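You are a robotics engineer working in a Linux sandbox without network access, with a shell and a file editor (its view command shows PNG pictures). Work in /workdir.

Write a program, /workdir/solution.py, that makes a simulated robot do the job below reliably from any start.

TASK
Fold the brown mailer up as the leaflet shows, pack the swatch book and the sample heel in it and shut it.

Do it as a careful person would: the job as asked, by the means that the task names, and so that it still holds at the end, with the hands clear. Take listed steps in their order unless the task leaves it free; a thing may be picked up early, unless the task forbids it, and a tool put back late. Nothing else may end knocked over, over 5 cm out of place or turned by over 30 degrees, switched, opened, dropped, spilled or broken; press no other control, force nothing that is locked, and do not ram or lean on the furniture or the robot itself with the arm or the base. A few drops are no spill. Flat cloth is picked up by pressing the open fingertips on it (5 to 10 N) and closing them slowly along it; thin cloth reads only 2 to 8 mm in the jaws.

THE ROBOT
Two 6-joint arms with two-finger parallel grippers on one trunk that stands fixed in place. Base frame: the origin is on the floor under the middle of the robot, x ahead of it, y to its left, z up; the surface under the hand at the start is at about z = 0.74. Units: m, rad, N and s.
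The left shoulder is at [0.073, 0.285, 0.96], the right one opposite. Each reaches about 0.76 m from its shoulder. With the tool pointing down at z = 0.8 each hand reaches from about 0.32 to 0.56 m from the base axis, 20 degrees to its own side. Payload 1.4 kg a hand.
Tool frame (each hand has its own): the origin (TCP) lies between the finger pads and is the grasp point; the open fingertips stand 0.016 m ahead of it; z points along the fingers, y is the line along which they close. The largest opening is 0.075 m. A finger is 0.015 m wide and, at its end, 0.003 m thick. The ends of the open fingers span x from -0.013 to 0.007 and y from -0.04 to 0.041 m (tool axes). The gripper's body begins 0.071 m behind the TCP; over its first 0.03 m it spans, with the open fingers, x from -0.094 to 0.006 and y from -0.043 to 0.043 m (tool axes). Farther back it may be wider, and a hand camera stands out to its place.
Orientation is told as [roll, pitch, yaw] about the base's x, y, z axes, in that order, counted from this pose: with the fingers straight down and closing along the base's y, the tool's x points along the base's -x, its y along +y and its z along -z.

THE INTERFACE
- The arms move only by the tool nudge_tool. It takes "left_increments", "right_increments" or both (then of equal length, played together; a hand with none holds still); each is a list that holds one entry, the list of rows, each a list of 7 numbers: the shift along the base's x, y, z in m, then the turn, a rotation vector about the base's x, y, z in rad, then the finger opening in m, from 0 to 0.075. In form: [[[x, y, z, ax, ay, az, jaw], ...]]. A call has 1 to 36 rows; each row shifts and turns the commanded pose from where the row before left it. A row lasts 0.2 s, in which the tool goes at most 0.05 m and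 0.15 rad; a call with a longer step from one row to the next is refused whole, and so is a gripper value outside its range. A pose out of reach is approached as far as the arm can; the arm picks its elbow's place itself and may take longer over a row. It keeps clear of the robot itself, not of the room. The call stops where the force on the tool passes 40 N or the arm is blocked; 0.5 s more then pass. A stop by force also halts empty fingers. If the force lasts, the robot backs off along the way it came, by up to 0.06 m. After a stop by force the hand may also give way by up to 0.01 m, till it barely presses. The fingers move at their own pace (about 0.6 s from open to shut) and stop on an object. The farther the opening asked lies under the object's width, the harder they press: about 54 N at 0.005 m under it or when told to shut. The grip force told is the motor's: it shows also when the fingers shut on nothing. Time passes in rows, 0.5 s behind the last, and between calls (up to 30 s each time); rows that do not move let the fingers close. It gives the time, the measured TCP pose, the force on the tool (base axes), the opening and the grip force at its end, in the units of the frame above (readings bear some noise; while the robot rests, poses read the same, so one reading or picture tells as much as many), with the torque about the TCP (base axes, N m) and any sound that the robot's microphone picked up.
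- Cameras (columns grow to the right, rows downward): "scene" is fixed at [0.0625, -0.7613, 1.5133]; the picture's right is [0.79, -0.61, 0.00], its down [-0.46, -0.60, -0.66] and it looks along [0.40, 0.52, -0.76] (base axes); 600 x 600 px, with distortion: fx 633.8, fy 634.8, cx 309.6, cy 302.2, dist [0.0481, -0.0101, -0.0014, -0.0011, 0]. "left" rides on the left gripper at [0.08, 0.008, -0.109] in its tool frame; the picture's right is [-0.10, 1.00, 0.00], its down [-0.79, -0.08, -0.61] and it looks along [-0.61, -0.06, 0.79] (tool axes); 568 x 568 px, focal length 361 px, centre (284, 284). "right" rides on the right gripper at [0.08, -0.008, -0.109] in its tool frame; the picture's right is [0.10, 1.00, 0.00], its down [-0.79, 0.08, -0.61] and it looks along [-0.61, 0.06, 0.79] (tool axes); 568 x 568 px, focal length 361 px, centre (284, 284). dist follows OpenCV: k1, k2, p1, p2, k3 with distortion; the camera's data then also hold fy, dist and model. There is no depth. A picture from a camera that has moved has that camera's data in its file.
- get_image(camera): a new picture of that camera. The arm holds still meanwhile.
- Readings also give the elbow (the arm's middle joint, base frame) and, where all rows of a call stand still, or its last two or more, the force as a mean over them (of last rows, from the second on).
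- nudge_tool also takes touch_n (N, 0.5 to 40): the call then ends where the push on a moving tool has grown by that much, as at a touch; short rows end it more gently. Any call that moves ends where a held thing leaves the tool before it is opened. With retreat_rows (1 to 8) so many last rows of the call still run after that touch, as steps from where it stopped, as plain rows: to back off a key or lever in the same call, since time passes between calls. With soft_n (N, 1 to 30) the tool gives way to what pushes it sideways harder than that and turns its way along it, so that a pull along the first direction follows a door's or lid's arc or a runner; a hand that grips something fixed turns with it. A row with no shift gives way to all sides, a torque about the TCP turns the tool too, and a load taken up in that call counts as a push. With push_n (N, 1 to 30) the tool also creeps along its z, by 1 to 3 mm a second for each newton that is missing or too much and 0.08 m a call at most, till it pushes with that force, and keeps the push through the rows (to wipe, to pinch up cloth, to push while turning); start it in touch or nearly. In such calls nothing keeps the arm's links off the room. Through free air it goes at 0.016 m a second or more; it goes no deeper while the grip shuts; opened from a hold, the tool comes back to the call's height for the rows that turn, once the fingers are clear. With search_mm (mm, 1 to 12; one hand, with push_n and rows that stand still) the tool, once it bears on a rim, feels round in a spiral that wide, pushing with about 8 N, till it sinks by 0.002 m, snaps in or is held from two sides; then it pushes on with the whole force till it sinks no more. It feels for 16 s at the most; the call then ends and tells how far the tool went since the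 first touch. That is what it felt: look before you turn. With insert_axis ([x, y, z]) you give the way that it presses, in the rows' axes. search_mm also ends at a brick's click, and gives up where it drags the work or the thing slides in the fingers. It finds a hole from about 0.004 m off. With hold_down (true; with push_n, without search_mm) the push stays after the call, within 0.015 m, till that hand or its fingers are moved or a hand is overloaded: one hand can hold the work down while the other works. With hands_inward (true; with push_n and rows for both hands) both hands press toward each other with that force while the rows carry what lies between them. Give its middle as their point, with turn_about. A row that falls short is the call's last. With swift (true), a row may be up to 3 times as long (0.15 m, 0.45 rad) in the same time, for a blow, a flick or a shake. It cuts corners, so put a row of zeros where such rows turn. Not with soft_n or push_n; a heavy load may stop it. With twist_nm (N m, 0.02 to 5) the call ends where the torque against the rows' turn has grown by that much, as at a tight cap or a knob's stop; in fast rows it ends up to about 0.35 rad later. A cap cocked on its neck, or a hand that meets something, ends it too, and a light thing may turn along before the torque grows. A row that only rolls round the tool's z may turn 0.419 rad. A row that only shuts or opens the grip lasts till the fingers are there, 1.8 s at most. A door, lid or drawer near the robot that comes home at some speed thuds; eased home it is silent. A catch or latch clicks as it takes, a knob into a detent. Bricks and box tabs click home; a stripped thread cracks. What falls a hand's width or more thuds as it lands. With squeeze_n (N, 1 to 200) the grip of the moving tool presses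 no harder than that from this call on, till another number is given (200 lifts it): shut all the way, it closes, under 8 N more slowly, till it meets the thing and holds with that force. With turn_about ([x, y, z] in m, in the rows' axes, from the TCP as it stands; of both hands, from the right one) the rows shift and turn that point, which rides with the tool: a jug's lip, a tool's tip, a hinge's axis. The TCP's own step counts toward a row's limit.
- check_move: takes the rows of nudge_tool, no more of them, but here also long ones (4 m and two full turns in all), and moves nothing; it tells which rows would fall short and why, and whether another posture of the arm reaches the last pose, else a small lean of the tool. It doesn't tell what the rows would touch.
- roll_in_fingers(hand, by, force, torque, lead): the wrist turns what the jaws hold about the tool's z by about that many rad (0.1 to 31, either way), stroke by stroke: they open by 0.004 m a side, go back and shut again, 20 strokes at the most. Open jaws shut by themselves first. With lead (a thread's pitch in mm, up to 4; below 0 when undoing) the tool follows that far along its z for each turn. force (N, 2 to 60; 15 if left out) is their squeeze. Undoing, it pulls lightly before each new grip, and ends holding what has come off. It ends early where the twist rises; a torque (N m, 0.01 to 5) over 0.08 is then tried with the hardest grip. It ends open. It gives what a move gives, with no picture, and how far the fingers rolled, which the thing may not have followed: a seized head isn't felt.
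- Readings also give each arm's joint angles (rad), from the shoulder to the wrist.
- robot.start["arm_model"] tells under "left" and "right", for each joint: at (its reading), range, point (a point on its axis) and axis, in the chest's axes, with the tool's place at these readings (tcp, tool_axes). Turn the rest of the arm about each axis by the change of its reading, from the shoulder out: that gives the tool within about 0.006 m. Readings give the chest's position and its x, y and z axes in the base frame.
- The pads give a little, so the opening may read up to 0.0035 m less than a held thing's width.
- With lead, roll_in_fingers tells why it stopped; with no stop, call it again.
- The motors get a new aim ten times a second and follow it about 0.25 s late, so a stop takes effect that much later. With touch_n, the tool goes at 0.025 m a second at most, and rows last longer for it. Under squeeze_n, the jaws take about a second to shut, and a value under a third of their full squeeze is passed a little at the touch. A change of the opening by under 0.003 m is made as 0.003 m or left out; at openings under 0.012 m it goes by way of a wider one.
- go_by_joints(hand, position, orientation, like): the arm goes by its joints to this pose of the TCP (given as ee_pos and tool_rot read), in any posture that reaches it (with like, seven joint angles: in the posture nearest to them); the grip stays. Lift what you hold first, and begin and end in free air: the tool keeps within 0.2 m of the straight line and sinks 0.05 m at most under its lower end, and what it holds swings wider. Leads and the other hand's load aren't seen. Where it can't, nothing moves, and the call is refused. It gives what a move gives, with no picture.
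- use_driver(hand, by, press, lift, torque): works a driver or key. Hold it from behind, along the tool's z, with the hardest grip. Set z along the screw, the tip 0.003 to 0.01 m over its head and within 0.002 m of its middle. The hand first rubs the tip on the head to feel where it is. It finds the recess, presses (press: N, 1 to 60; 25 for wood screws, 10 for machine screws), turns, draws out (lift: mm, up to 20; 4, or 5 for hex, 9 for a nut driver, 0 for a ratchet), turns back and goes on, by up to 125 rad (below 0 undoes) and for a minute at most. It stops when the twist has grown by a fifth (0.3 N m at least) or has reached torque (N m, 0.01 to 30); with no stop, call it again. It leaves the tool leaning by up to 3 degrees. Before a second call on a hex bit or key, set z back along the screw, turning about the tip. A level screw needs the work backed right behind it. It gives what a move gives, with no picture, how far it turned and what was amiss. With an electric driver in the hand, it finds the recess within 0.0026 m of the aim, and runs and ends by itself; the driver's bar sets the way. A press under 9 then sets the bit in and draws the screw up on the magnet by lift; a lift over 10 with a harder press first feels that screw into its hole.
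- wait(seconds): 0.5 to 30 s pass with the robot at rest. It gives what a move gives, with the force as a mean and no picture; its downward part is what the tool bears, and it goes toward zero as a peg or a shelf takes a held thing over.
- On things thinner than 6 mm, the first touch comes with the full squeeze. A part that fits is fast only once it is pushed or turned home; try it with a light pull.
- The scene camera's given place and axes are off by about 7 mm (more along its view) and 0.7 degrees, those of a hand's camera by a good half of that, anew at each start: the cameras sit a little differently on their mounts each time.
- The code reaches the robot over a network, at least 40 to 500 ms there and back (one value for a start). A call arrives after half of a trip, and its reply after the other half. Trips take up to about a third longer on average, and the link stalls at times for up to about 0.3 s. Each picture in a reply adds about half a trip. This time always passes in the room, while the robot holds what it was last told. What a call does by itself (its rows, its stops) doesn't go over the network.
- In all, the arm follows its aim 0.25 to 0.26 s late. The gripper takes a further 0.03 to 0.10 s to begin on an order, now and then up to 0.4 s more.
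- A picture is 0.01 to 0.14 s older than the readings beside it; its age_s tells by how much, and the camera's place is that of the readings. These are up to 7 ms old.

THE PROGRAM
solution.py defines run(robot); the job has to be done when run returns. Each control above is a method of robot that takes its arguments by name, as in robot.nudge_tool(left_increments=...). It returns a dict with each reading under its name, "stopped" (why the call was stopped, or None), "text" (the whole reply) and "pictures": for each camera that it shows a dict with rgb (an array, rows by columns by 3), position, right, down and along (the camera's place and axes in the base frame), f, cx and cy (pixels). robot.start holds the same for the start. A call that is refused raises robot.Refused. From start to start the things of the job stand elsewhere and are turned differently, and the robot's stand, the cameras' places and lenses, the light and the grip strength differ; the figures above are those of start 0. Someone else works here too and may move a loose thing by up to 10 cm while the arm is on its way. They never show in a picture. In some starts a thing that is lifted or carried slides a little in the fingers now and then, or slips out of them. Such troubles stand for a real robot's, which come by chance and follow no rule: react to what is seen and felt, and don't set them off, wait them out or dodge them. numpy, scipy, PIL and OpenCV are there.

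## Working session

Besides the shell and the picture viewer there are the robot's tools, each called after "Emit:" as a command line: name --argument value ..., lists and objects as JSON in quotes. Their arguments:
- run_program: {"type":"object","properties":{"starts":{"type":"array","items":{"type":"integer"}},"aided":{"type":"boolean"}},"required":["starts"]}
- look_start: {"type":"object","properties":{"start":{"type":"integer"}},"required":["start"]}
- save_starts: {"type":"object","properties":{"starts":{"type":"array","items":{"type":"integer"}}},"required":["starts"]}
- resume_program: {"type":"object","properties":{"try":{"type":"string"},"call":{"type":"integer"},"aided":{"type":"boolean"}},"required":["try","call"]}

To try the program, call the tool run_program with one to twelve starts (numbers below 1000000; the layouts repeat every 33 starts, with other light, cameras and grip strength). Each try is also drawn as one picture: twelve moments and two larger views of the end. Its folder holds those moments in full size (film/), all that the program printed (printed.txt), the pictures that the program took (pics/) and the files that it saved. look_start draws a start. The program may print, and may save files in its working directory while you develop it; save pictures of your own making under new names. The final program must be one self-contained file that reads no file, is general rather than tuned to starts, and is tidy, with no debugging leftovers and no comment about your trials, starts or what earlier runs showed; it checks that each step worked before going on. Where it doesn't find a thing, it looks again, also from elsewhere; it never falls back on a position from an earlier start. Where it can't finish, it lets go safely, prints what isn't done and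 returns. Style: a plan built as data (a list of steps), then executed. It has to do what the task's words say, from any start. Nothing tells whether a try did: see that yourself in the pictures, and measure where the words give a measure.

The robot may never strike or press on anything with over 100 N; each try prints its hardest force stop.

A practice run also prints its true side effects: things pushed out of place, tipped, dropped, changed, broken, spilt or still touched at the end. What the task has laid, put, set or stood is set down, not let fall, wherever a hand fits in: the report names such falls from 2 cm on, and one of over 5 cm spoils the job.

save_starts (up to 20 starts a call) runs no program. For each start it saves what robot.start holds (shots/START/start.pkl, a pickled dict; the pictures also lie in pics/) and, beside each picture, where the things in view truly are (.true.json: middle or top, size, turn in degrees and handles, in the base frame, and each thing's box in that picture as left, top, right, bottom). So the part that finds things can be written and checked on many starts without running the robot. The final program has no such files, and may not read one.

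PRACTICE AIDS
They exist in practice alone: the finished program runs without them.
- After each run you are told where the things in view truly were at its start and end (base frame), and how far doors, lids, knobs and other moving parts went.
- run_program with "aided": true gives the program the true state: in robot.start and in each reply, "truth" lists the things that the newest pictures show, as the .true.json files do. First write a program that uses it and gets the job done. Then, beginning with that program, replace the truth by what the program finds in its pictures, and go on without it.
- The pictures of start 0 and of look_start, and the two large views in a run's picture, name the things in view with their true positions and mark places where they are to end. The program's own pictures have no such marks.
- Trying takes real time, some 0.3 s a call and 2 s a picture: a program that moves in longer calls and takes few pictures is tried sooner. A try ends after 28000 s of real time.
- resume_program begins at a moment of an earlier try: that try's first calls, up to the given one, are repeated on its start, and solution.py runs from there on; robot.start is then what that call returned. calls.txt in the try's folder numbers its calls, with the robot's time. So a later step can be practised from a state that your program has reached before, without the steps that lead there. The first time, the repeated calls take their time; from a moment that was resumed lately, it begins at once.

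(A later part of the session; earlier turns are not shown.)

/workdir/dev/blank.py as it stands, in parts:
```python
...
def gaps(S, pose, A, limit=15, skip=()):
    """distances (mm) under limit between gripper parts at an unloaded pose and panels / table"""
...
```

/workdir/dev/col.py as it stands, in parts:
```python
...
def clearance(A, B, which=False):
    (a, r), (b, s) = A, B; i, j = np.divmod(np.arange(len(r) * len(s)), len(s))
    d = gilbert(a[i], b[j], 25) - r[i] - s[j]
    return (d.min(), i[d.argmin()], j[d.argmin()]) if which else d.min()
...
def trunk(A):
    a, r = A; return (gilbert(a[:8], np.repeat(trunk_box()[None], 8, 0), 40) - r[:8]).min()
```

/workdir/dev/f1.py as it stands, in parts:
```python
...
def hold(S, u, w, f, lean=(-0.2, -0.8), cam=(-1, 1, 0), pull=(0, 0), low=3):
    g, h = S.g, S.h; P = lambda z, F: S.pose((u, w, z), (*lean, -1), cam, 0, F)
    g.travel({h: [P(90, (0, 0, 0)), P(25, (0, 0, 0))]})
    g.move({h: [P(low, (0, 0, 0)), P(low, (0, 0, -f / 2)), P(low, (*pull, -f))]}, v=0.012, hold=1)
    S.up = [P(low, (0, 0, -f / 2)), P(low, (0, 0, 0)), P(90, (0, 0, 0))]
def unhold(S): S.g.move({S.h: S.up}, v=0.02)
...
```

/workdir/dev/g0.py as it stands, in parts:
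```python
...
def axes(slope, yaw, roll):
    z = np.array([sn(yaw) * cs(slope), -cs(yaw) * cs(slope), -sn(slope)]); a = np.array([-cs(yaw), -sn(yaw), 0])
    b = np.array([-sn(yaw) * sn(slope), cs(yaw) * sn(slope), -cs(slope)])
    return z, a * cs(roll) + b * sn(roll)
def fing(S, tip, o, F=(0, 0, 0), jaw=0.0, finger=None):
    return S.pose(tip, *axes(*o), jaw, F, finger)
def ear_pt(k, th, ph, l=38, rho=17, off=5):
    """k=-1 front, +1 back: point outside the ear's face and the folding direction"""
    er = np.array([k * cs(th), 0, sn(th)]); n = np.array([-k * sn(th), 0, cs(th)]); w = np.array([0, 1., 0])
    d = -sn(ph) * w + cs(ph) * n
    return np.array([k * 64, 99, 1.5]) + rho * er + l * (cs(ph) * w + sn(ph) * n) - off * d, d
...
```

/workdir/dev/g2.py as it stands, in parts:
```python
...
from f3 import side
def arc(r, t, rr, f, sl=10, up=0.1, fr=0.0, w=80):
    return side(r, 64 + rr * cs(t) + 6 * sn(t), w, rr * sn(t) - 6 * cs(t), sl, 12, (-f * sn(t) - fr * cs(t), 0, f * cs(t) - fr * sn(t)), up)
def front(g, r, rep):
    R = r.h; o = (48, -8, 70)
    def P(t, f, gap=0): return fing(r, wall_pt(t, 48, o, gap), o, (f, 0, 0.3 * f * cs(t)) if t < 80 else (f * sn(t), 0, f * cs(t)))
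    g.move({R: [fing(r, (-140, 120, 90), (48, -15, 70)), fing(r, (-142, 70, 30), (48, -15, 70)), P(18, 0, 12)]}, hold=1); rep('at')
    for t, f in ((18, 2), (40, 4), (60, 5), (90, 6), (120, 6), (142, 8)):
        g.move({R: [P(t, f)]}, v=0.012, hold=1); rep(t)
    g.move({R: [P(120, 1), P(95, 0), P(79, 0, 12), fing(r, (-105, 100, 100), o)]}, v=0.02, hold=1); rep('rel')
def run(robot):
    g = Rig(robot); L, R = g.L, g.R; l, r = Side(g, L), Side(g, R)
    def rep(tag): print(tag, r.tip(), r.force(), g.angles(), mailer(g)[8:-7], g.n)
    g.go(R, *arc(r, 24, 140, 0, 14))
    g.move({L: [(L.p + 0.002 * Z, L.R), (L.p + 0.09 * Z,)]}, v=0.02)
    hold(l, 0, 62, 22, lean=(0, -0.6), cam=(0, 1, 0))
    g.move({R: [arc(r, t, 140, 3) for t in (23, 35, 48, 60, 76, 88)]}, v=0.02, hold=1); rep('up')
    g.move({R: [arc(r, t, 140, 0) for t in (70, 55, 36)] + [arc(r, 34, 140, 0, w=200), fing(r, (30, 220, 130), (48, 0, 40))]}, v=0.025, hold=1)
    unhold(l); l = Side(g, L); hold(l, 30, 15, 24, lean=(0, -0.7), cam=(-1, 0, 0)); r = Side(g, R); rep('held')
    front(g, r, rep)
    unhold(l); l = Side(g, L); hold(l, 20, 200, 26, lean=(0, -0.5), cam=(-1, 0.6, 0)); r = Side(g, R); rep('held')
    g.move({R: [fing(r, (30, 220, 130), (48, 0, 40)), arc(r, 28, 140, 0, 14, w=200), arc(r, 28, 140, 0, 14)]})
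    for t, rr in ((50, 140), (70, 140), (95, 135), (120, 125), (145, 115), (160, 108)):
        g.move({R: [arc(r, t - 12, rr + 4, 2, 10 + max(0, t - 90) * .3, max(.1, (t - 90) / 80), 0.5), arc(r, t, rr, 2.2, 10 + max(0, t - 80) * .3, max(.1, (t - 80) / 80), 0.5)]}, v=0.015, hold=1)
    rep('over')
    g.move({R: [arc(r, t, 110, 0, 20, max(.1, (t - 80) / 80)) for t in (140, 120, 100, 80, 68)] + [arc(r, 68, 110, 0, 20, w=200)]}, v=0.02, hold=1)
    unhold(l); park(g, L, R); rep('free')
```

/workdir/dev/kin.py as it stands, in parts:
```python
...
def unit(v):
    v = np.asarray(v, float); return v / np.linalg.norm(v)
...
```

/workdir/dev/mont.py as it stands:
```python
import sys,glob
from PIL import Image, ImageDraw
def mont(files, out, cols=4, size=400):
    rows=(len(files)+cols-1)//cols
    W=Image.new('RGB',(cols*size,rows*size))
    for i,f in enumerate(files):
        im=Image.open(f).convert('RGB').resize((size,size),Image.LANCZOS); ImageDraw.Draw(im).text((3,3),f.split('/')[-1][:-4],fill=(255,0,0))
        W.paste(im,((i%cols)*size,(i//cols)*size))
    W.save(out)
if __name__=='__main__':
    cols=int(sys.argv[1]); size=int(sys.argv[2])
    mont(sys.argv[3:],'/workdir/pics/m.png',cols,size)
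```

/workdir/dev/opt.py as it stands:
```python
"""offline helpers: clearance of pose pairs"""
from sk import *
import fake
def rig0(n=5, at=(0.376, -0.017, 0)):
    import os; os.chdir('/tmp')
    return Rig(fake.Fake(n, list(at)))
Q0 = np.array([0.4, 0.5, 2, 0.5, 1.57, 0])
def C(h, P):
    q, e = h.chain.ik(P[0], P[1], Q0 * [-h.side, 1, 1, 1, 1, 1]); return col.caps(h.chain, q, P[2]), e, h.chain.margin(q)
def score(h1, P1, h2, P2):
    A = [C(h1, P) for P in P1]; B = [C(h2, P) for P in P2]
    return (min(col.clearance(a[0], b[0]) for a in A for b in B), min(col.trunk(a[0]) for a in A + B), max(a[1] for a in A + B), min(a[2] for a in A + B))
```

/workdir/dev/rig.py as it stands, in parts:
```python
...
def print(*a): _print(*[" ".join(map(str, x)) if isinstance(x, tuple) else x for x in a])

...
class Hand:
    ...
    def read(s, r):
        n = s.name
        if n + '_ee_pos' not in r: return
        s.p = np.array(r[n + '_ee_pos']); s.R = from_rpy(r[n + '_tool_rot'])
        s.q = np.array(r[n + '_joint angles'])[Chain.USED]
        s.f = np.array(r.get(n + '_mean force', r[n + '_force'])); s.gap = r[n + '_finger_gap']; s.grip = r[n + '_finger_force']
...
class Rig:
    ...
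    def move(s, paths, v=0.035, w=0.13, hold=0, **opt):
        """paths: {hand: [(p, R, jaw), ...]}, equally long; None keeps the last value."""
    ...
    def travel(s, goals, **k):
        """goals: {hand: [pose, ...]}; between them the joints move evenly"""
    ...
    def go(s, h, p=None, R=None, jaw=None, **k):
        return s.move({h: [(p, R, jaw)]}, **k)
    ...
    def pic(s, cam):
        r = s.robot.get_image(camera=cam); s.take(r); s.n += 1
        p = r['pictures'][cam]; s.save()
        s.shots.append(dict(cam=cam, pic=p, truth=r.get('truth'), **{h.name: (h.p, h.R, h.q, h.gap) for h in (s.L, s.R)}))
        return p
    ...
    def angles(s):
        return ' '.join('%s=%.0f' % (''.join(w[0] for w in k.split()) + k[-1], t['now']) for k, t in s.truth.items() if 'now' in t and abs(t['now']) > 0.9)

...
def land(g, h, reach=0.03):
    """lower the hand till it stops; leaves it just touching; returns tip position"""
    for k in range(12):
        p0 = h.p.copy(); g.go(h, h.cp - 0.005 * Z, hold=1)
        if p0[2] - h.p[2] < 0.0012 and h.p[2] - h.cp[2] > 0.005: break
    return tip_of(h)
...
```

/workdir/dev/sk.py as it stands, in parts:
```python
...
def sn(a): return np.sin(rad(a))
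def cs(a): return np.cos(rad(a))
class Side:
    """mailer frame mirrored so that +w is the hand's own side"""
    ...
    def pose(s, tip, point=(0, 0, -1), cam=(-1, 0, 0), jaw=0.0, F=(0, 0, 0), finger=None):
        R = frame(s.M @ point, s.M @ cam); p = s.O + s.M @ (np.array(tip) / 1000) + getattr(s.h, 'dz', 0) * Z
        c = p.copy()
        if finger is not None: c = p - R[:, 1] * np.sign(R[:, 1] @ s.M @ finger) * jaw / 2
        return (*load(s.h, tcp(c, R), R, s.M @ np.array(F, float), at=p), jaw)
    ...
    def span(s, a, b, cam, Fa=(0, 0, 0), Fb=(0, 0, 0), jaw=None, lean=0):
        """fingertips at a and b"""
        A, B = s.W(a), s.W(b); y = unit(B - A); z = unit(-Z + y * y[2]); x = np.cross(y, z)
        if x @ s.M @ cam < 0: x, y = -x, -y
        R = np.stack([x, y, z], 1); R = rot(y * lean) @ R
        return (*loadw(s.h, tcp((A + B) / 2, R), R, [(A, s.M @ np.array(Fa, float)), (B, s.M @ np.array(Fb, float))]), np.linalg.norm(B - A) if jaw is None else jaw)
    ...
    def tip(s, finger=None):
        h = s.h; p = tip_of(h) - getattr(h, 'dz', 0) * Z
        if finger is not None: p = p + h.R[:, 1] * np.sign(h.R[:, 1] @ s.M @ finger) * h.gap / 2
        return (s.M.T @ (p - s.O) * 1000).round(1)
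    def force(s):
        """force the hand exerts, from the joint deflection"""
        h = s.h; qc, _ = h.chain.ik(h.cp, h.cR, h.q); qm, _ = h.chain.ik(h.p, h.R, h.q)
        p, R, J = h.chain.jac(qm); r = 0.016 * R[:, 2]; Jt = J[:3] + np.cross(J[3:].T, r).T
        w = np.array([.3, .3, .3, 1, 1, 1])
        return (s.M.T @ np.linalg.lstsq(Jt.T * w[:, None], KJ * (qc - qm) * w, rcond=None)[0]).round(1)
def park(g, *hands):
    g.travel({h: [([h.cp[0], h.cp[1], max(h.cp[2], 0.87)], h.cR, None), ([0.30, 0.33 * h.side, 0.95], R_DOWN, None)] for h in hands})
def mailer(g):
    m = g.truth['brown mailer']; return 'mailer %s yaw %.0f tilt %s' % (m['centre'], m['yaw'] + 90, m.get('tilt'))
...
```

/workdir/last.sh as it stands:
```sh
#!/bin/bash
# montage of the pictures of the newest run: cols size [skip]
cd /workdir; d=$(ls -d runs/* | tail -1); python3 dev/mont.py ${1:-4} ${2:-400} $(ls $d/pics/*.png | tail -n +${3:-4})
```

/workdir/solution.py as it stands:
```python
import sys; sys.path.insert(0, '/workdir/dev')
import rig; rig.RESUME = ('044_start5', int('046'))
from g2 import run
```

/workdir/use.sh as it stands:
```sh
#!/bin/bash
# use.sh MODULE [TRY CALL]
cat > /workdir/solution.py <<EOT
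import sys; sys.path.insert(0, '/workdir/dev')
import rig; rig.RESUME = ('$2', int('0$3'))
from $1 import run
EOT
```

```bash
cd /workdir/dev && cat > t18.py <<'EOF'
from opt import *
from g2 import *
g=rig0()
r=Side(g,g.R)
for t,rr,w in ((5,140,150),(24,140,80),(34,140,200),(60,140,80),(90,140,80),(140,110,80)):
    for sl,yaw in ((10,12),(20,25),(12,30),(15,40)):
        P=fing(r,(64+rr*cs(t),w,rr*sn(t)),(sl,yaw,-6)); c,e,m=C(g.R,P); print(t,w,sl,yaw,g.R.chain.ik(*P[:2])[0].round(2), round(col.trunk(c),3))
EOF
python3 t18.py
```

```text
5 150 10 12 [-0.1   1.46  0.96  0.16  0.21  0.67] 0.175
5 150 20 25 [-0.09  1.22  1.43 -0.26  0.49  0.92] 0.162
5 150 12 30 [-0.09  1.28  1.55 -0.79  0.47  1.25] 0.155
5 150 15 40 [-0.07  1.21  1.74 -0.95  0.67  1.33] 0.155
24 80 10 12 [ 0.03  1.26  1.32 -0.37  0.3   1.07] 0.163
24 80 20 25 [ 0.06  1.06  1.6  -0.44  0.6   1.11] 0.15
24 80 12 30 [ 0.06  1.13  1.72 -0.9   0.61  1.37] 0.143
24 80 15 40 [ 0.09  1.05  1.88 -0.99  0.82  1.42] 0.142
34 200 10 12 [-0.2   1.34  0.88  0.88  0.17  0.15] 0.151
34 200 20 25 [-0.2   0.99  1.53  0.04  0.42  0.73] 0.138
34 200 12 30 [-0.21  1.02  1.73 -0.58  0.38  1.11] 0.132
34 200 15 40 [-0.19  0.94  1.92 -0.79  0.56  1.24] 0.132
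60 80 10 12 [ 0.04  0.91  1.75 -0.47  0.3   1.07] 0.106
60 80 20 25 [ 0.07  0.73  1.95 -0.46  0.6   1.12] 0.093
60 80 12 30 [ 0.06  0.8   2.08 -0.95  0.62  1.37] 0.086
60 80 15 40 [ 0.11  0.72  2.22 -1.01  0.84  1.43] 0.086
90 80 10 12 [ 0.05  0.7   2.12 -0.63  0.31  1.09] 0.039
90 80 20 25 [ 0.08  0.5   2.29 -0.58  0.61  1.13] 0.028
90 80 12 30 [ 0.08  0.61  2.41 -1.1   0.63  1.38] 0.019
90 80 15 40 [ 0.13  0.53  2.53 -1.14  0.86  1.44] 0.02
140 80 10 12 [ 0.06  0.87  2.44 -1.15  0.32  1.11] 0.001
140 80 20 25 [ 0.11  0.69  2.63 -1.14  0.64  1.16] 0.0
   IK right [ 0.3479 -0.1106  0.814 ] 0.0395 [ 0.1056  0.945   2.6697 -1.5359  0.6586  1.3973]
140 80 12 30 [ 0.11  0.94  2.67 -1.54  0.66  1.4 ] -0.0
   IK right [ 0.3458 -0.1088  0.8148] 0.0752 [ 0.1795  0.9413  2.782  -1.5359  0.9056  1.4637]
140 80 15 40 [ 0.18  0.94  2.78 -1.54  0.91  1.46] 0.0
```

```bash
cd /workdir && python3 - <<'EOF'
s = open('dev/g2.py').read()
a = s.index("def arc("); b = s.index("def front")
s = s[:a] + '''def arc(r, t, rr, f, fr=0.0, w=80):
    k = np.clip((t - 80) / 60, 0, 1)
    return fing(r, (64 + rr * cs(t) + 6 * sn(t), w, rr * sn(t) - 6 * cs(t)), (18 + 10 * k, 22, -6 - 34 * k), (-f * sn(t) - fr * cs(t), 0, f * cs(t) - fr * sn(t)))
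''' + s[b:]
a = s.index("def run(")
s = s[:a] + '''def run(robot):
    g = Rig(robot); L, R = g.L, g.R; l, r = Side(g, L), Side(g, R)
    def rep(tag): print(tag, r.tip(), r.force(), g.angles(), mailer(g)[8:-7], g.n)
    g.go(R, *arc(r, 24, 140, 0))
    g.move({L: [(L.p + 0.002 * Z, L.R), (L.p + 0.09 * Z,)]}, v=0.02)
    hold(l, 0, 62, 22, lean=(0, -0.6), cam=(0, 1, 0))
    g.move({R: [arc(r, t, 140, 3) for t in (23, 35, 48, 60, 76, 88)]}, v=0.02, hold=1); rep('up')
    g.move({R: [arc(r, t, 140, 0) for t in (70, 55, 36)] + [arc(r, 34, 140, 0, w=180)]}, v=0.025)
    g.travel({R: [fing(r, (30, 220, 130), (48, 0, 40))]})
    unhold(l); l = Side(g, L); hold(l, 30, 15, 24, lean=(0, -0.7), cam=(-1, 0, 0)); r = Side(g, R); rep('held')
    front(g, r, rep); g.travel({R: [fing(r, (30, 220, 130), (48, 0, 40))]})
    unhold(l); l = Side(g, L); hold(l, 20, 200, 26, lean=(0, -0.5), cam=(-1, 0.6, 0)); r = Side(g, R); rep('held')
    g.travel({R: [arc(r, 26, 140, 0, w=180)]})
    g.move({R: [arc(r, 26, 140, 0)] + [arc(r, t, np.interp(t, (80, 160), (140, 108)), 2.2, 0.5) for t in range(40, 161, 12)]}, v=0.015, hold=1)
    rep('over')
    g.move({R: [arc(r, t, 110, 0) for t in (140, 120, 100, 80, 68)] + [arc(r, 68, 110, 0, w=190)]}, v=0.02, hold=1)
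    unhold(l); park(g, L, R); rep('free')
'''
s = s.replace("g.move({R: [fing(r, (-140, 120, 90), (48, -15, 70)), fing", "g.travel({R: [fing(r, (-135, 130, 90), (48, -15, 70))]}); g.move({R: [fing")
open('dev/g2.py', 'w').write(s)
EOF
cd dev; python3 fake.py g2 5 0.376 -0.007 2 | grep -E '!!|IK'
```

```text
   !! call 2 clear 0.153 trunk 0.052 {'left': (np.float64(0.0535), 5, array([0.63, 0.51, 0.92, 1.54, 1.57, 0.63]))}
   !! call 3 clear 0.068 trunk 0.065 {'left': (np.float64(0.0154), 0, array([0.63, 0.51, 0.96, 1.54, 1.56, 0.57]))}
   !! call 14 clear 0.014 trunk 0.011 {}
   !! call 15 clear 0.012 trunk 0.011 {}
   !! call 16 clear 0.015 trunk 0.011 {}
   !! call 17 clear 0.014 trunk 0.011 {}
   !! call 18 clear 0.013 trunk 0.011 {}
   !! call 19 clear 0.015 trunk 0.011 {}
```

Emit:
resume_program --try "044_start5" --call 46 --aided true

```text
start 5: the program ran to its end; ended at 176 s after 28 calls; force stops 0; side effects: none; picture: runs/049_start5/film.png
truly, at the start (base frame, m): brown mailer middle [0.395, -0.087, 0.741], turned -88.0 degrees; swatch book middle [0.324, 0.266, 0.748], turned 124.0 degrees; brown mailer inside top [0.399, -0.087, 0.743], turned -88.0 degrees; sample heel middle [0.369, -0.461, 0.748], turned 30.0 degrees; brown mailer left front ear middle [0.297, 0.039, 0.741], turned to -0.0 degrees (shut 90.0, open 0.0); brown mailer left wall top middle [0.39, 0.083, 0.741], turned to 0.0 degrees (shut 90.0, open 0.0); brown mailer left outer wall middle [0.391, 0.048, 0.741], turned to 0.0 degrees (shut 90.0, open 0.0); brown mailer left inner wall middle [0.389, 0.117, 0.741], turned to 0.0 degrees (shut 90.0, open 0.0); brown mailer right front ear middle [0.305, -0.218, 0.741], turned to -0.0 degrees (shut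 90.0, open 0.0); brown mailer left back ear middle [0.485, 0.045, 0.741], turned to 0.0 degrees (shut 90.0, open 0.0); brown mailer right outer wall middle [0.4, -0.222, 0.741], turned to 0.0 degrees (shut 90.0, open 0.0); brown mailer right wall top middle [0.401, -0.257, 0.741], turned to 0.0 degrees (shut 90.0, open 0.0); brown mailer right inner wall middle [0.402, -0.291, 0.741], turned to 0.0 degrees (shut 90.0, open 0.0); brown mailer front wall middle [0.3, -0.09, 0.741], turned to 0.0 degrees (shut 90.0, open 0.0); brown mailer right back ear middle [0.494, -0.212, 0.741], turned to 0.0 degrees (shut 90.0, open 0.0); brown mailer back wall middle [0.491, -0.084, 0.741], turned to -0.0 degrees (shut 90.0, open 0.0)
truly, at the end (base frame, m): brown mailer middle [0.377, -0.009, 0.742], turned -87.0 degrees; swatch book middle [0.335, 0.349, 0.748], turned 179.0 degrees; brown mailer inside top [0.381, -0.009, 0.743], turned -87.0 degrees; sample heel middle [0.369, -0.461, 0.748], turned 30.0 degrees; brown mailer right inner wall middle [0.386, -0.213, 0.742], turned to -0.0 degrees (shut 90.0, open 0.0); brown mailer left inner wall middle [0.367, 0.195, 0.742], turned to 0.2 degrees (shut 90.0, open 0.0); brown mailer right front ear middle [0.308, -0.141, 0.77], turned to -1.0 degrees (shut 90.0, open 0.0); brown mailer right wall top middle [0.384, -0.179, 0.742], turned to -0.0 degrees (shut 90.0, open 0.0); brown mailer left wall top middle [0.369, 0.161, 0.742], turned to -0.2 degrees (shut 90.0, open 0.0); brown mailer left front ear middle [0.297, 0.116, 0.77], turned to -1.0 degrees (shut 90.0, open 0.0); brown mailer right outer wall middle [0.383, -0.144, 0.742], turned to 0.0 degrees (shut 90.0, open 0.0); brown mailer right lid wing middle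 [0.485, -0.119, 0.862], turned to 15.9 degrees (shut 90.0, open 0.0); brown mailer left lid wing middle [0.48, 0.112, 0.86], turned to 0.0 degrees (shut 90.0, open 0.0); brown mailer left outer wall middle [0.371, 0.126, 0.742], turned to 0.0 degrees (shut 90.0, open 0.0); brown mailer right back ear middle [0.458, -0.134, 0.769], turned to -0.8 degrees (shut 90.0, open 0.0); brown mailer front wall middle [0.303, -0.012, 0.771], turned to 71.2 degrees (shut 90.0, open 0.0)
truly, parts that move: brown mailer left front ear turns from 90 (shut) to 0 (open) degrees: -0 at the start, -5.7 to 1.3 on the way, -1 at the end; brown mailer left wall top turns from 90 (shut) to 0 (open) degrees: 0 at the start, -0.2 to 0.1 on the way, -0.2 at the end; brown mailer left outer wall turns from 90 (shut) to 0 (open) degrees: 0 at the start, 0 to 3.1 on the way, 0 at the end; brown mailer left inner wall turns from 90 (shut) to 0 (open) degrees: 0 at the start, 0 to 0.2 on the way, 0.2 at the end; brown mailer right front ear turns from 90 (shut) to 0 (open) degrees: -0 at the start, -5.7 to -0 on the way, -1 at the end; brown mailer left back ear turns from 90 (shut) to 0 (open) degrees: 0 at the start, -5.6 to 1.3 on the way, -0.8 at the end; brown mailer right outer wall turns from 90 (shut) to 0 (open) degrees: 0 at the start, 0 to 0 on the way, 0 at the end; brown mailer right wall top turns from 90 (shut) to 0 (open) degrees: 0 at the start, 0 to 0 on the way, -0 at the end
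up [ 80.6  85.3 129.7] [-4.5 -0.5  2. ] lfer=1 lber=1 fwl=18 bwl=80 rlwg=26 ld=2 0.377, -0.009, 0.742] yaw 3 51
held [ 37.7 222.6 126.4] [-0.1  0.3  1.1] lfer=1 lber=1 fwl=18 bwl=32 rlwg=16 0.377, -0.009, 0.741] yaw 3 56
at [-140.4   46.4    6.1] [-0.1 -0.6 -1.5] lfer=1 lber=1 fwl=18 bwl=32 rlwg=16 0.377, -0.009, 0.741] yaw 3 58
   !! call 59 clear 0.013 trunk 0.008 {}
18 [-136.3   48.7    5.7] [ 2.7 -1.3 -2. ] lfer=1 lber=1 fwl=18 bwl=32 rlwg=16 0.377, -0.009, 0.741] yaw 3 59
   !! call 60 clear 0.006 trunk 0.014 {}
40 [-125.8   49.7   22.8] [ 5.  -1.1 -0.9] lfer=1 lber=1 fwl=35 bwl=32 rlwg=16 0.377, -0.009, 0.741] yaw 3 60
   !! call 61 clear 0.012 trunk 0.022 {}
60 [-112.9   50.5   35.7] [ 6.5 -0.9 -0.6] lfer=1 lber=1 fwl=52 bwl=32 rlwg=16 0.377, -0.009, 0.741] yaw 3 61
   !! call 62 clear 0.000 trunk 0.023 {}
90 [-54.4  50.5  48.3] [ 4.4 -2.3 -2.4] lfer=1 lber=1 fwl=107 bwl=32 rlwg=16 0.377, -0.009, 0.741] yaw 3 62
   !! call 63 clear -0.000 trunk 0.023 {}
120 [-39.8  51.2  40.1] [ 4.3 -1.2 -3.2] lber=1 fwl=127 bwl=32 rlwg=16 0.377, -0.009, 0.741] yaw 3 63
   !! call 64 clear 0.000 trunk 0.023 {}
142 [-33.1  52.2  32.8] [ 5.2 -2.3 -8.9] lfer=-6 rfer=-6 lber=1 fwl=138 bwl=32 rlwg=16 0.377, -0.009, 0.741] yaw 3 64
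   !! call 65 clear 0.000 trunk 0.014 {}
rel [-106.9   99.7   96.3] [-0.1  1.7  3.1] lfer=-1 rfer=-1 lber=1 fwl=71 bwl=32 rlwg=16 0.377, -0.009, 0.741] yaw 3 65
held [ 30.4 220.5 128.3] [-0.2  0.1  0.7] lfer=-1 rfer=-1 lber=1 fwl=71 bwl=32 rlwg=16 0.377, -0.009, 0.742] yaw 3 69
over [-17.   79.   61.9] [-2.9  0.3 -6.7] lfer=-1 rfer=-1 lber=-6 fwl=71 rber=-6 bwl=139 rlwg=16 ld=11 0.377, -0.009, 0.741] yaw 3 71
free [-93.  316.4 185.5] [-0.1  0.   2. ] lfer=-1 rfer=-1 fwl=71 bwl=69 rlwg=16 ld=1 0.377, -0.009, 0.742] yaw 3 74
```

```bash
cd /workdir
cat > dev/g3.py <<'EOF'
from g2 import *
def centre(S, f=22): hold(S, -10, 35, f, lean=(0.08, -0.7), cam=(-1, 0, 0))
def ear(g, r, k, rep, th=70):
    def P(ph, f, off=5, up=0):
        p, d = ear_pt(k, th, ph, off=off); t = np.clip(ph / 60, 0, 1)
        o = (52, -10, 70) if k < 0 else (45, 35 * t, -5 - 25 * t)
        return fing(r, p - up * axes(*o)[0], o, f * d)
    g.travel({r.h: [P(0, 0, 22, 80)]}); g.move({r.h: [P(0, 0, 22)]}, hold=1); rep('at')
    for ph, f in ((35, 2.5), (80, 2), (120, 2), (158, 2)):
        g.move({r.h: [P(ph - 30, f), P(ph - 15, f), P(ph, f)]}, v=0.012, hold=1); rep(ph)
    g.move({r.h: [P(130, 0), P(100, 0), P(75, 0, 12), P(75, 0, 12, 80)]}, v=0.02, hold=1); rep('rel')
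def run(robot):
    g = Rig(robot)
    for a, b in ((g.L, g.R), (g.R, g.L)):
        l = Side(g, a); centre(l); r = Side(g, b)
        def rep(tag): print(tag, r.tip(), r.force(), g.angles(), g.n)
        ear(g, r, -1, rep)
        g.travel({b: [fing(r, (40, 230, 90), (45, 0, 0))]})
        ear(g, r, 1, rep); print(mailer(g))
        unhold(l); park(g, a, b); g.pic('scene')
EOF
cd dev; python3 fake.py g3 5 0.377 -0.009 3 | grep -E '!!|IK'; cat > t18.py <<'EOF'
from opt import *
from g3 import *
import blank
g=rig0(); l=Side(g,g.L)
print(blank.gaps(l,l.pose((-10,35,3),(0.08,-0.7,-1),(-1,0,0)),dict(front=71,back=70,fearL=80,bearL=80),30))
EOF
python3 t18.py; cd ..; ./use.sh g3 049_start5 74
```

```text
   !! call 2 clear 0.186 trunk 0.000 {}
   !! call 3 clear 0.168 trunk 0.001 {}
   !! call 4 clear 0.116 trunk 0.001 {}
   !! call 5 clear 0.102 trunk 0.001 {}
   !! call 6 clear 0.079 trunk 0.001 {}
   !! call 7 clear 0.055 trunk 0.001 {}
   !! call 8 clear 0.044 trunk 0.001 {}
   !! call 9 clear 0.048 trunk 0.001 {}
   !! call 10 clear 0.158 trunk 0.001 {}
   !! call 11 clear 0.198 trunk 0.001 {}
   !! call 12 clear 0.143 trunk 0.001 {}
   !! call 13 clear 0.104 trunk 0.001 {}
   !! call 14 clear 0.080 trunk 0.001 {}
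   !! call 15 clear 0.056 trunk 0.001 {}
   !! call 16 clear 0.041 trunk 0.001 {}
   !! call 17 clear 0.047 trunk 0.001 {}
   !! call 18 clear 0.099 trunk 0.001 {}
   !! call 23 clear 0.159 trunk -0.000 {}
{'f+:base': 1, 'f+:fearL': 0, 'f+:bearL': -1, 'f+:back': 10, 'f+:lid': 11, 'f+:wingL': 8, 'f-:base': 2, 'f-:bearL': 19, 'f-:back': 18, 'f-:lid': 12, 'f-:fearL': 25, 'f-:wingL': 12, 'body:back': 10, 'body:lid': 11, 'body:fearL': 0, 'body:bearL': 0, 'body:wingL': 9, 'motor:bearL': 25, 'cam:front': 22, 'cam:fearL': 19, 'arm:fearL': 24}
```

```bash
cd /workdir && cat > dev/g4.py <<'EOF'
from g3 import *
U0 = -25
def outer_pt(th, rho, off): return np.array([U0, 103.5 + rho * cs(th) + off * sn(th), 1.5 + rho * sn(th) - off * cs(th)])
def inner_pt(th, ps, s, off): return outer_pt(th, 69.5, 0) + [0, s * cs(th + ps) + off * sn(th + ps), s * sn(th + ps) - off * cs(th + ps)]
def nrm(a): return np.array([0, -sn(a), cs(a)])
def corner(r, th, f=0, up=0, rr=61, over=0):
    ga = max(th / 2, th - 22)
    return r.pose((0, 170 + rr * cs(th) + 3, rr * sn(th) - over), (0.0, 0.08, -1), (-1, 0, 0), 0.0, (0, -f * cs(ga), up - f * sn(ga)))
def lift(r, th, f=2.5):
    ps = max(50 - th, 25); return fing(r, inner_pt(th, ps, 18, 5), (35, 0, 0), f * nrm(th + ps))
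def roll(r, th, ps, rho, s, fa, fb):
    return r.span(outer_pt(th, rho, 2), inner_pt(th, ps, s, 2), (-1, 0, 0), fa * nrm(th), fb * nrm(th + ps))
ROLL = ((90, 35, 50, 33, 0, 2.5), (92, 65, 48, 40, 0, 3), (92, 95, 48, 42, 0, 3.2), (90, 120, 47, 42, 1.5, 3.2))
def clamp(r, z, jaw, fz=0): return r.pose((U0, min(106 - jaw * 500, 100), z), (0, 0, -1), (-1, 0, 0), jaw, (0, 0, -fz))
def strip(g, r, rep):
    h = r.h
    g.travel({h: [corner(r, 0, rr=85, over=-60)]}); g.go(h, *corner(r, 0, rr=85, over=-12), hold=1)
    land(g, h); h.dz += r.tip()[2] / 1000
    g.move({h: [corner(r, 0, 0, -2, 85), corner(r, 0, 0, -2, 61), corner(r, 0, 11, -2)]}, v=0.005, hold=1); rep('slid')
    g.move({h: [corner(r, a, 11, 1) for a in (8, 16, 26, 38, 50)]}, v=0.003, hold=1); rep('lifted')
    g.move({h: [corner(r, 40, 0, 0, 63), corner(r, 20, 0, 0, 85)]}, v=0.012)
    g.travel({h: [fing(r, (U0, 255, 20), (35, 0, 0))]})
    g.move({h: [fing(r, (U0, 235, 3), (35, 0, 0)), fing(r, (U0, 200, 3), (35, 0, 0)), lift(r, 0)]}, v=0.012, hold=1); rep('under')
    for t in (30, 60, 90): g.move({h: [lift(r, t - 15), lift(r, t)]}, v=0.012, hold=1); rep(t)
    for k in ROLL: g.move({h: [roll(r, *k)]}, v=0.01, w=0.1, hold=2); rep(k[1])
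    g.pic('scene')
    g.move({h: [clamp(r, 32, 0.042, 2)]}, v=0.008, hold=1); rep('down')
    g.move({h: [clamp(r, 28, 0.025, 1)]}, v=0.004, hold=2); rep('25')
    rr = g.move({h: [clamp(r, 28, 0.0, 1)]}, v=0.004, hold=4); rep('shut'); print(h.gap, {k: v for k, v in rr.items() if 'sound' in k or 'hear' in k})
    g.move({h: [clamp(r, 28, 0.025)]}, hold=3); rep('open')
    g.move({h: [clamp(r, 100, 0.025)]}, hold=1); rep('up')
EOF
cat > dev/t17.py <<'EOF'
from opt import *
import rig; rig.print = lambda *a: None
from g4 import *
import blank, itertools
g = rig0(); l, r = Side(g, g.L), Side(g, g.R)
def E(k, ph):
    p, d = ear_pt(k, 70, ph); t = np.clip(ph / 60, 0, 1)
    return fing(r, p, (52, -10, 70) if k < 0 else (45, 35 * t, -5 - 25 * t), 2 * d)
P = dict(fe=E(-1, 158), fe2=E(-1, 120), be=E(1, 158), be2=E(1, 120), r3=roll(r, *ROLL[2]), r4=roll(r, *ROLL[3]), cl=clamp(r, 32, 0.042, 2), l0=lift(r, 0), l9=lift(r, 90), r1=roll(r, *ROLL[0]))
c = {k: C(g.R, p) for k, p in P.items()}; print({k: (round(col.trunk(x[0]), 3), round(x[2], 2)) for k, x in c.items()})
res = []
for u, w, lu, lw, cam in itertools.product((-20, 0, 15), (25, 40), (0, 0.15), (-0.3, -0.45, -0.6), ((-1, 0, 0), (-1, 0.5, 0), (-1, 1, 0), (-0.5, 1, 0), (0, 1, 0))):
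    G = [blank.gaps(l, l.pose((u, w, 3), (lu, lw, -1), cam), A, 30, skip=('base',)) for A in (dict(front=70, back=70, fearL=85, bearL=85), dict(front=85, back=85, fearL=90, bearL=90, outerL=90, topL=90, innerL=90))]
    gap = min([v for x in G for v in x.values()] + [30])
    h, e, m = C(g.L, l.pose((u, w, 3), (lu, lw, -1), cam, 0, (0, 0, -22)))
    if e > 1e-4 or m < 0.08 or gap < 4 or col.trunk(h) < 0.003: continue
    d = {k: col.clearance(h, x[0], True) for k, x in c.items()}; k = min(d, key=lambda k: d[k][0])
    res.append((round(1000 * d[k][0]), k, int(d[k][1]), int(d[k][2]), (u, w, lu, lw, cam[:2]), gap, round(col.trunk(h) * 1000)))
for x in sorted(res, reverse=True)[:14]: print(str(x))
EOF
cd dev && time python3 t17.py
```

```text
{'fe': (np.float64(0.034), np.float64(0.87)), 'fe2': (np.float64(0.055), np.float64(0.86)), 'be': (np.float64(0.08), np.float64(0.52)), 'be2': (np.float64(0.06), np.float64(0.56)), 'r3': (np.float64(0.006), np.float64(0.99)), 'r4': (np.float64(0.007), np.float64(0.81)), 'cl': (np.float64(0.006), np.float64(0.81)), 'l0': (np.float64(-0.001), np.float64(0.56)), 'l9': (np.float64(0.003), np.float64(0.58)), 'r1': (np.float64(0.002), np.float64(0.37))}
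(24, 'fe', 2, 0, (0, 40, 0.15, -0.6, (0, 1)), 7, 18)
(23, 'fe', 2, 0, (15, 40, 0.15, -0.6, (0, 1)), 6, 29)
(15, 'fe', 2, 0, (-20, 40, 0, -0.6, (0, 1)), 9, 28)
(14, 'fe', 2, 0, (0, 25, 0.15, -0.6, (0, 1)), 15, 20)
(13, 'fe', 2, 0, (15, 25, 0.15, -0.6, (0, 1)), 19, 31)
(13, 'fe', 2, 0, (0, 40, 0, -0.6, (0, 1)), 9, 44)
(12, 'fe', 2, 0, (15, 40, 0, -0.6, (0, 1)), 9, 56)
(10, 'cl', 2, 2, (0, 40, 0.15, -0.45, (0, 1)), 16, 24)
(9, 'fe', 2, 0, (15, 40, 0.15, -0.45, (0, 1)), 17, 35)
(9, 'cl', 2, 2, (-20, 40, 0.15, -0.45, (0, 1)), 8, 15)
(6, 'fe', 2, 0, (-20, 25, 0, -0.6, (0, 1)), 11, 29)
(6, 'cl', 2, 2, (-20, 40, 0, -0.45, (0, 1)), 15, 30)
(5, 'fe', 2, 0, (0, 25, 0, -0.6, (0, 1)), 22, 45)
(4, 'fe', 2, 0, (0, 40, 0, -0.45, (0, 1)), 18, 49)
real	0m3.683s
user	0m3.762s
sys	0m0.040s
```

```bash
cd /workdir && python3 - <<'EOF'
s = open('dev/g3.py').read()
s = s.replace("hold(S, -10, 35, f, lean=(0.08, -0.7), cam=(-1, 0, 0))", "hold(S, 5, 40, f, lean=(0.1, -0.6), cam=(0, 1, 0), pull=pull)").replace("def centre(S, f=22)", "def centre(S, f=22, pull=(0, 0))")
s = s.replace("""    g = Rig(robot)
""", """    g = Rig(robot); drag2(g, (0.41, 0)); print(mailer(g))
""")
s = s.replace("def run(", '''def drag2(g, to):
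    m = g.truth['brown mailer']; O = np.array(m['centre'][:2]); yaw = rad(m['yaw'] + 90)
    def P(h, t, z, f):
        S = Side(g, h, O + t * (np.array(to) - O), yaw * (1 - t)); d = np.array([*unit(np.array(to) - O), 0])
        return S.pose((-5, 80, z), (0.1, -0.6, -1), (0, 1, 0), 0, np.array([0, 0, -f]) + (t > 0) * 0.5 * f * (S.M.T @ d))
    H = (g.L, g.R)
    g.travel({h: [P(h, 0, 100, 0), P(h, 0, 15, 0)] for h in H})
    g.move({h: [P(h, 0, 3, 0), P(h, 0, 3, 12)] for h in H}, v=0.015, hold=1)
    g.move({h: [P(h, t, 3, 12) for t in np.linspace(0.01, 1.12, 5)] for h in H}, v=0.012, hold=1)
    g.move({h: [P(h, 1.12, 3, 0), P(h, 1.12, 90, 0)] for h in H}, v=0.02); park(g, *H)
def run(''')
open('dev/g3.py', 'w').write(s)
EOF
cd dev; python3 fake.py g3 5 0.41 -0.009 3 | grep -E '!!|IK'; cd ..; ./use.sh g3 049_start5 74
```

```text
   !! call 1 clear -0.000 trunk 0.045 {}
   !! call 2 clear 0.010 trunk 0.052 {}
   !! call 4 clear 0.010 trunk 0.055 {}
   !! call 5 clear 0.010 trunk 0.029 {}
   !! call 13 clear 0.012 trunk 0.052 {}
   !! call 14 clear 0.018 trunk 0.052 {}
   !! call 21 clear 0.019 trunk 0.052 {}
   !! call 22 clear 0.019 trunk 0.052 {}
   !! call 28 clear 0.120 trunk 0.001 {}
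   !! call 32 clear 0.016 trunk 0.066 {}
   !! call 33 clear 0.006 trunk 0.061 {}
   !! call 34 clear 0.010 trunk 0.066 {}
   !! call 40 clear 0.016 trunk 0.066 {}
   !! call 41 clear 0.012 trunk 0.066 {}
   !! call 42 clear 0.012 trunk 0.033 {}
```

Emit:
resume_program --try "049_start5" --call 74 --aided true

```text
start 5: the program ran to its end; ended at 289 s after 45 calls; force stops 0; side effects: none; picture: runs/050_start5/film.png
truly, at the start (base frame, m): brown mailer middle [0.395, -0.087, 0.741], turned -88.0 degrees; swatch book middle [0.324, 0.266, 0.748], turned 124.0 degrees; brown mailer inside top [0.399, -0.087, 0.743], turned -88.0 degrees; sample heel middle [0.369, -0.461, 0.748], turned 30.0 degrees; brown mailer left front ear middle [0.297, 0.039, 0.741], turned to -0.0 degrees (shut 90.0, open 0.0); brown mailer left wall top middle [0.39, 0.083, 0.741], turned to 0.0 degrees (shut 90.0, open 0.0); brown mailer left outer wall middle [0.391, 0.048, 0.741], turned to 0.0 degrees (shut 90.0, open 0.0); brown mailer left inner wall middle [0.389, 0.117, 0.741], turned to 0.0 degrees (shut 90.0, open 0.0); brown mailer right front ear middle [0.305, -0.218, 0.741], turned to -0.0 degrees (shut 90.0, open 0.0); brown mailer left back ear middle [0.485, 0.045, 0.741], turned to 0.0 degrees (shut 90.0, open 0.0); brown mailer right outer wall middle [0.4, -0.222, 0.741], turned to 0.0 degrees (shut 90.0, open 0.0); brown mailer right wall top middle [0.401, -0.257, 0.741], turned to 0.0 degrees (shut 90.0, open 0.0); brown mailer right inner wall middle [0.402, -0.291, 0.741], turned to 0.0 degrees (shut 90.0, open 0.0); brown mailer front wall middle [0.3, -0.09, 0.741], turned to 0.0 degrees (shut 90.0, open 0.0); brown mailer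 right back ear middle [0.494, -0.212, 0.741], turned to 0.0 degrees (shut 90.0, open 0.0); brown mailer back wall middle [0.491, -0.084, 0.741], turned to -0.0 degrees (shut 90.0, open 0.0)
truly, at the end (base frame, m): brown mailer middle [0.389, -0.004, 0.741], turned -91.0 degrees; swatch book middle [0.335, 0.349, 0.748], turned 179.0 degrees; brown mailer inside top [0.393, -0.004, 0.743], turned -91.0 degrees; sample heel middle [0.369, -0.461, 0.748], turned 30.0 degrees; brown mailer right inner wall middle [0.385, -0.208, 0.742], turned to -0.0 degrees (shut 90.0, open 0.0); brown mailer left inner wall middle [0.392, 0.2, 0.742], turned to 0.2 degrees (shut 90.0, open 0.0); brown mailer right wall top middle [0.386, -0.174, 0.742], turned to -0.0 degrees (shut 90.0, open 0.0); brown mailer right front ear middle [0.299, -0.131, 0.76], turned to -1.4 degrees (shut 90.0, open 0.0); brown mailer left front ear middle [0.303, 0.126, 0.76], turned to -1.5 degrees (shut 90.0, open 0.0); brown mailer left wall top middle [0.392, 0.166, 0.742], turned to -0.2 degrees (shut 90.0, open 0.0); brown mailer right outer wall middle [0.386, -0.139, 0.742], turned to 0.0 degrees (shut 90.0, open 0.0); brown mailer left outer wall middle [0.391, 0.131, 0.742], turned to 0.0 degrees (shut 90.0, open 0.0); brown mailer right back ear middle [0.444, -0.106, 0.783], turned to 87.8 degrees (shut 90.0, open 0.0); brown mailer right lid wing middle [0.516, -0.121, 0.85], turned to 15.8 degrees (shut 90.0, open 0.0); brown mailer left lid wing middle [0.525, 0.109, 0.847], turned to 0.0 degrees (shut 90.0, open 0.0); brown mailer front wall middle [0.3, -0.003, 0.761], turned to 39.1 degrees (shut 90.0, open 0.0)
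truly, parts that move: brown mailer left front ear turns from 90 (shut) to 0 (open) degrees: -0 at the start, -5.7 to 1.3 on the way, -1.5 at the end; brown mailer left wall top turns from 90 (shut) to 0 (open) degrees: 0 at the start, -0.2 to 0.1 on the way, -0.2 at the end; brown mailer left outer wall turns from 90 (shut) to 0 (open) degrees: 0 at the start, 0 to 3.1 on the way, 0 at the end; brown mailer left inner wall turns from 90 (shut) to 0 (open) degrees: 0 at the start, 0 to 0.2 on the way, 0.2 at the end; brown mailer right front ear turns from 90 (shut) to 0 (open) degrees: -0 at the start, -5.7 to -0 on the way, -1.4 at the end; brown mailer left back ear turns from 90 (shut) to 0 (open) degrees: 0 at the start, -5.6 to 1.3 on the way, -0.8 at the end; brown mailer right outer wall turns from 90 (shut) to 0 (open) degrees: 0 at the start, 0 to 0 on the way, 0 at the end; brown mailer right wall top turns from 90 (shut) to 0 (open) degrees: 0 at the start, 0 to 0 on the way, -0 at the end
.8] [-0.4  0.5  1.1] rfer=-1 fwl=39 bwl=65 rlwg=16 85
   !! call 86 clear 0.002 trunk 0.068 {}
120 [-41.   78.5  30.2] [-0.3  0.3  0.6] rfer=-1 fwl=39 bwl=65 rlwg=16 86
   !! call 87 clear 0.000 trunk 0.047 {}
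158 [-66.5  66.1  19.2] [0.  0.8 1.4] rfer=-1 fwl=39 bwl=65 rlwg=16 87
   !! call 88 clear 0.000 trunk 0.058 {}
rel [-32.3 169.6  87. ] [-0.   0.8  2.8] rfer=-1 fwl=39 bwl=65 rlwg=16 88
at [ 91.  136.8  11.5] [-0.3  0.  -0.1] rfer=-1 fwl=39 bwl=65 rlwg=16 91
35 [ 47.8 129.5  20.2] [-1.7  0.5  1.9] rfer=-1 fwl=39 rber=40 bwl=71 rlwg=16 92
   !! call 93 clear 0.017 trunk 0.060 {}
80 [ 34.2 108.6  25.9] [-1.7  0.9  2.6] rfer=-1 fwl=39 rber=81 bwl=71 rlwg=16 93
   !! call 94 clear 0.001 trunk 0.069 {}
120 [38.6 81.3 30.4] [-0.6  0.8  1.2] rfer=-1 fwl=39 rber=125 bwl=63 rlwg=16 94
   !! call 95 clear 0.000 trunk 0.073 {}
158 [56.1 67.5 23. ] [ 0.7 -0.3  0.2] rfer=-1 fwl=39 rber=170 bwl=56 rlwg=16 95
   !! call 96 clear 0.001 trunk 0.061 {}
rel [  6.  164.8  81.5] [-2.6  3.7  3.6] rfer=-1 fwl=39 rber=88 bwl=56 rlwg=16 96
mailer [0.389, -0.004, 0.741] yaw -1 tilt 0
at [-85.4 139.2  16.2] [-0.1 -3.5 -6.6] lfer=-2 rfer=-1 fwl=22 rber=88 bwl=56 rlwg=16 103
35 [-34.6 125.8  32.2] [ 0.1 -1.  -1.5] lfer=-2 rfer=-1 fwl=39 rber=88 bwl=56 rlwg=16 104
   !! call 105 clear 0.011 trunk 0.058 {}
80 [-30.9 102.6  35.4] [-0.1 -0.4 -0.6] lfer=-2 rfer=-1 fwl=39 rber=88 bwl=56 rlwg=16 105
   !! call 106 clear 0.001 trunk 0.065 {}
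120 [-42.6  77.9  33. ] [ 0.  -0.4 -1.1] lfer=-2 rfer=-1 fwl=39 rber=88 bwl=56 rlwg=16 106
   !! call 107 clear -0.000 trunk 0.048 {}
158 [-65.9  66.2  20.8] [-0.   0.1  0.3] lfer=-2 rfer=-1 fwl=39 rber=88 bwl=56 rlwg=16 107
   !! call 108 clear 0.000 trunk 0.058 {}
rel [-30.7 169.   88.6] [-0.   0.5  1.9] lfer=-2 rfer=-1 fwl=39 rber=88 bwl=56 rlwg=16 108
at [ 96.  138.2  13. ] [-0.5 -0.8 -0.7] lfer=-2 rfer=-1 fwl=39 rber=88 bwl=56 rlwg=16 111
35 [ 48.6 129.8  21.5] [-1.3 -0.2  1.3] lfer=-2 rfer=-1 fwl=39 rber=88 bwl=72 rlwg=16 112
80 [ 34.1 108.6  30.1] [-0.1 -1.3  0.3] lfer=-2 rfer=-1 fwl=39 rber=88 bwl=70 rlwg=16 113
   !! call 114 clear 0.001 trunk 0.066 {}
120 [39.1 83.8 34.3] [ 1.6 -2.9 -2. ] lfer=-2 rfer=-1 fwl=39 rber=88 bwl=64 rlwg=16 114
   !! call 115 clear 0.000 trunk 0.075 {}
158 [58.1 68.  28.4] [ 2.  -2.5 -2. ] lfer=-2 rfer=-1 fwl=39 rber=88 bwl=56 rlwg=16 115
   !! call 116 clear 0.000 trunk 0.029 {}
rel [  8.6 165.5  86.1] [-1.3  1.6  1.3] lfer=-2 rfer=-1 fwl=39 rber=88 bwl=56 rlwg=16 116
mailer [0.389, -0.004, 0.741] yaw -1 tilt 0
```

```bash
cd /workdir && head -c 1000 runs/050_start5/printed.txt; ./last.sh 2 600 1
```

```text
   !! call 75 clear 0.010 trunk 0.036 {}
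   !! call 76 clear 0.010 trunk 0.024 {}
   !! call 78 clear 0.010 trunk 0.078 {}
   !! call 79 clear 0.010 trunk 0.029 {}
mailer [0.39, -0.005, 0.741] yaw 0 tilt 0
at [-106.3  150.4    6.8] [ 1.6 -4.3 -3.2] rfer=-1 fwl=14 bwl=65 rlwg=16 83
35 [-34.4 124.5  29.1] [-0.3  0.4  1. ] rfer=-1 fwl=39 bwl=65 rlwg=16 84
   !! call 85 clear 0.011 trunk 0.072 {}
80 [-30.5 102.2  32.8] [-0.4  0.5  1.1] rfer=-1 fwl=39 bwl=65 rlwg=16 85
   !! call 86 clear 0.002 trunk 0.068 {}
120 [-41.   78.5  30.2] [-0.3  0.3  0.6] rfer=-1 fwl=39 bwl=65 rlwg=16 86
   !! call 87 clear 0.000 trunk 0.047 {}
158 [-66.5  66.1  19.2] [0.  0.8 1.4] rfer=-1 fwl=39 bwl=65 rlwg=16 87
   !! call 88 clear 0.000 trunk 0.058 {}
rel [-32.3 169.6  87. ] [-0.   0.8  2.8] rfer=-1 fwl=39 bwl=65 rlwg=16 88
at [ 91.  136.8  11.5] [-0.3  0.  -0.1] rfer=-1 fwl=39 bwl=65 rlwg=16 91
35 [ 47.8 129.5  20.2] [-1.7  0.5  1.9] rfer=-1 fwl=39 rber=40 bwl=71 rlwg=16 92
   !! call 93 clear 0.017 trunk 0.0
```

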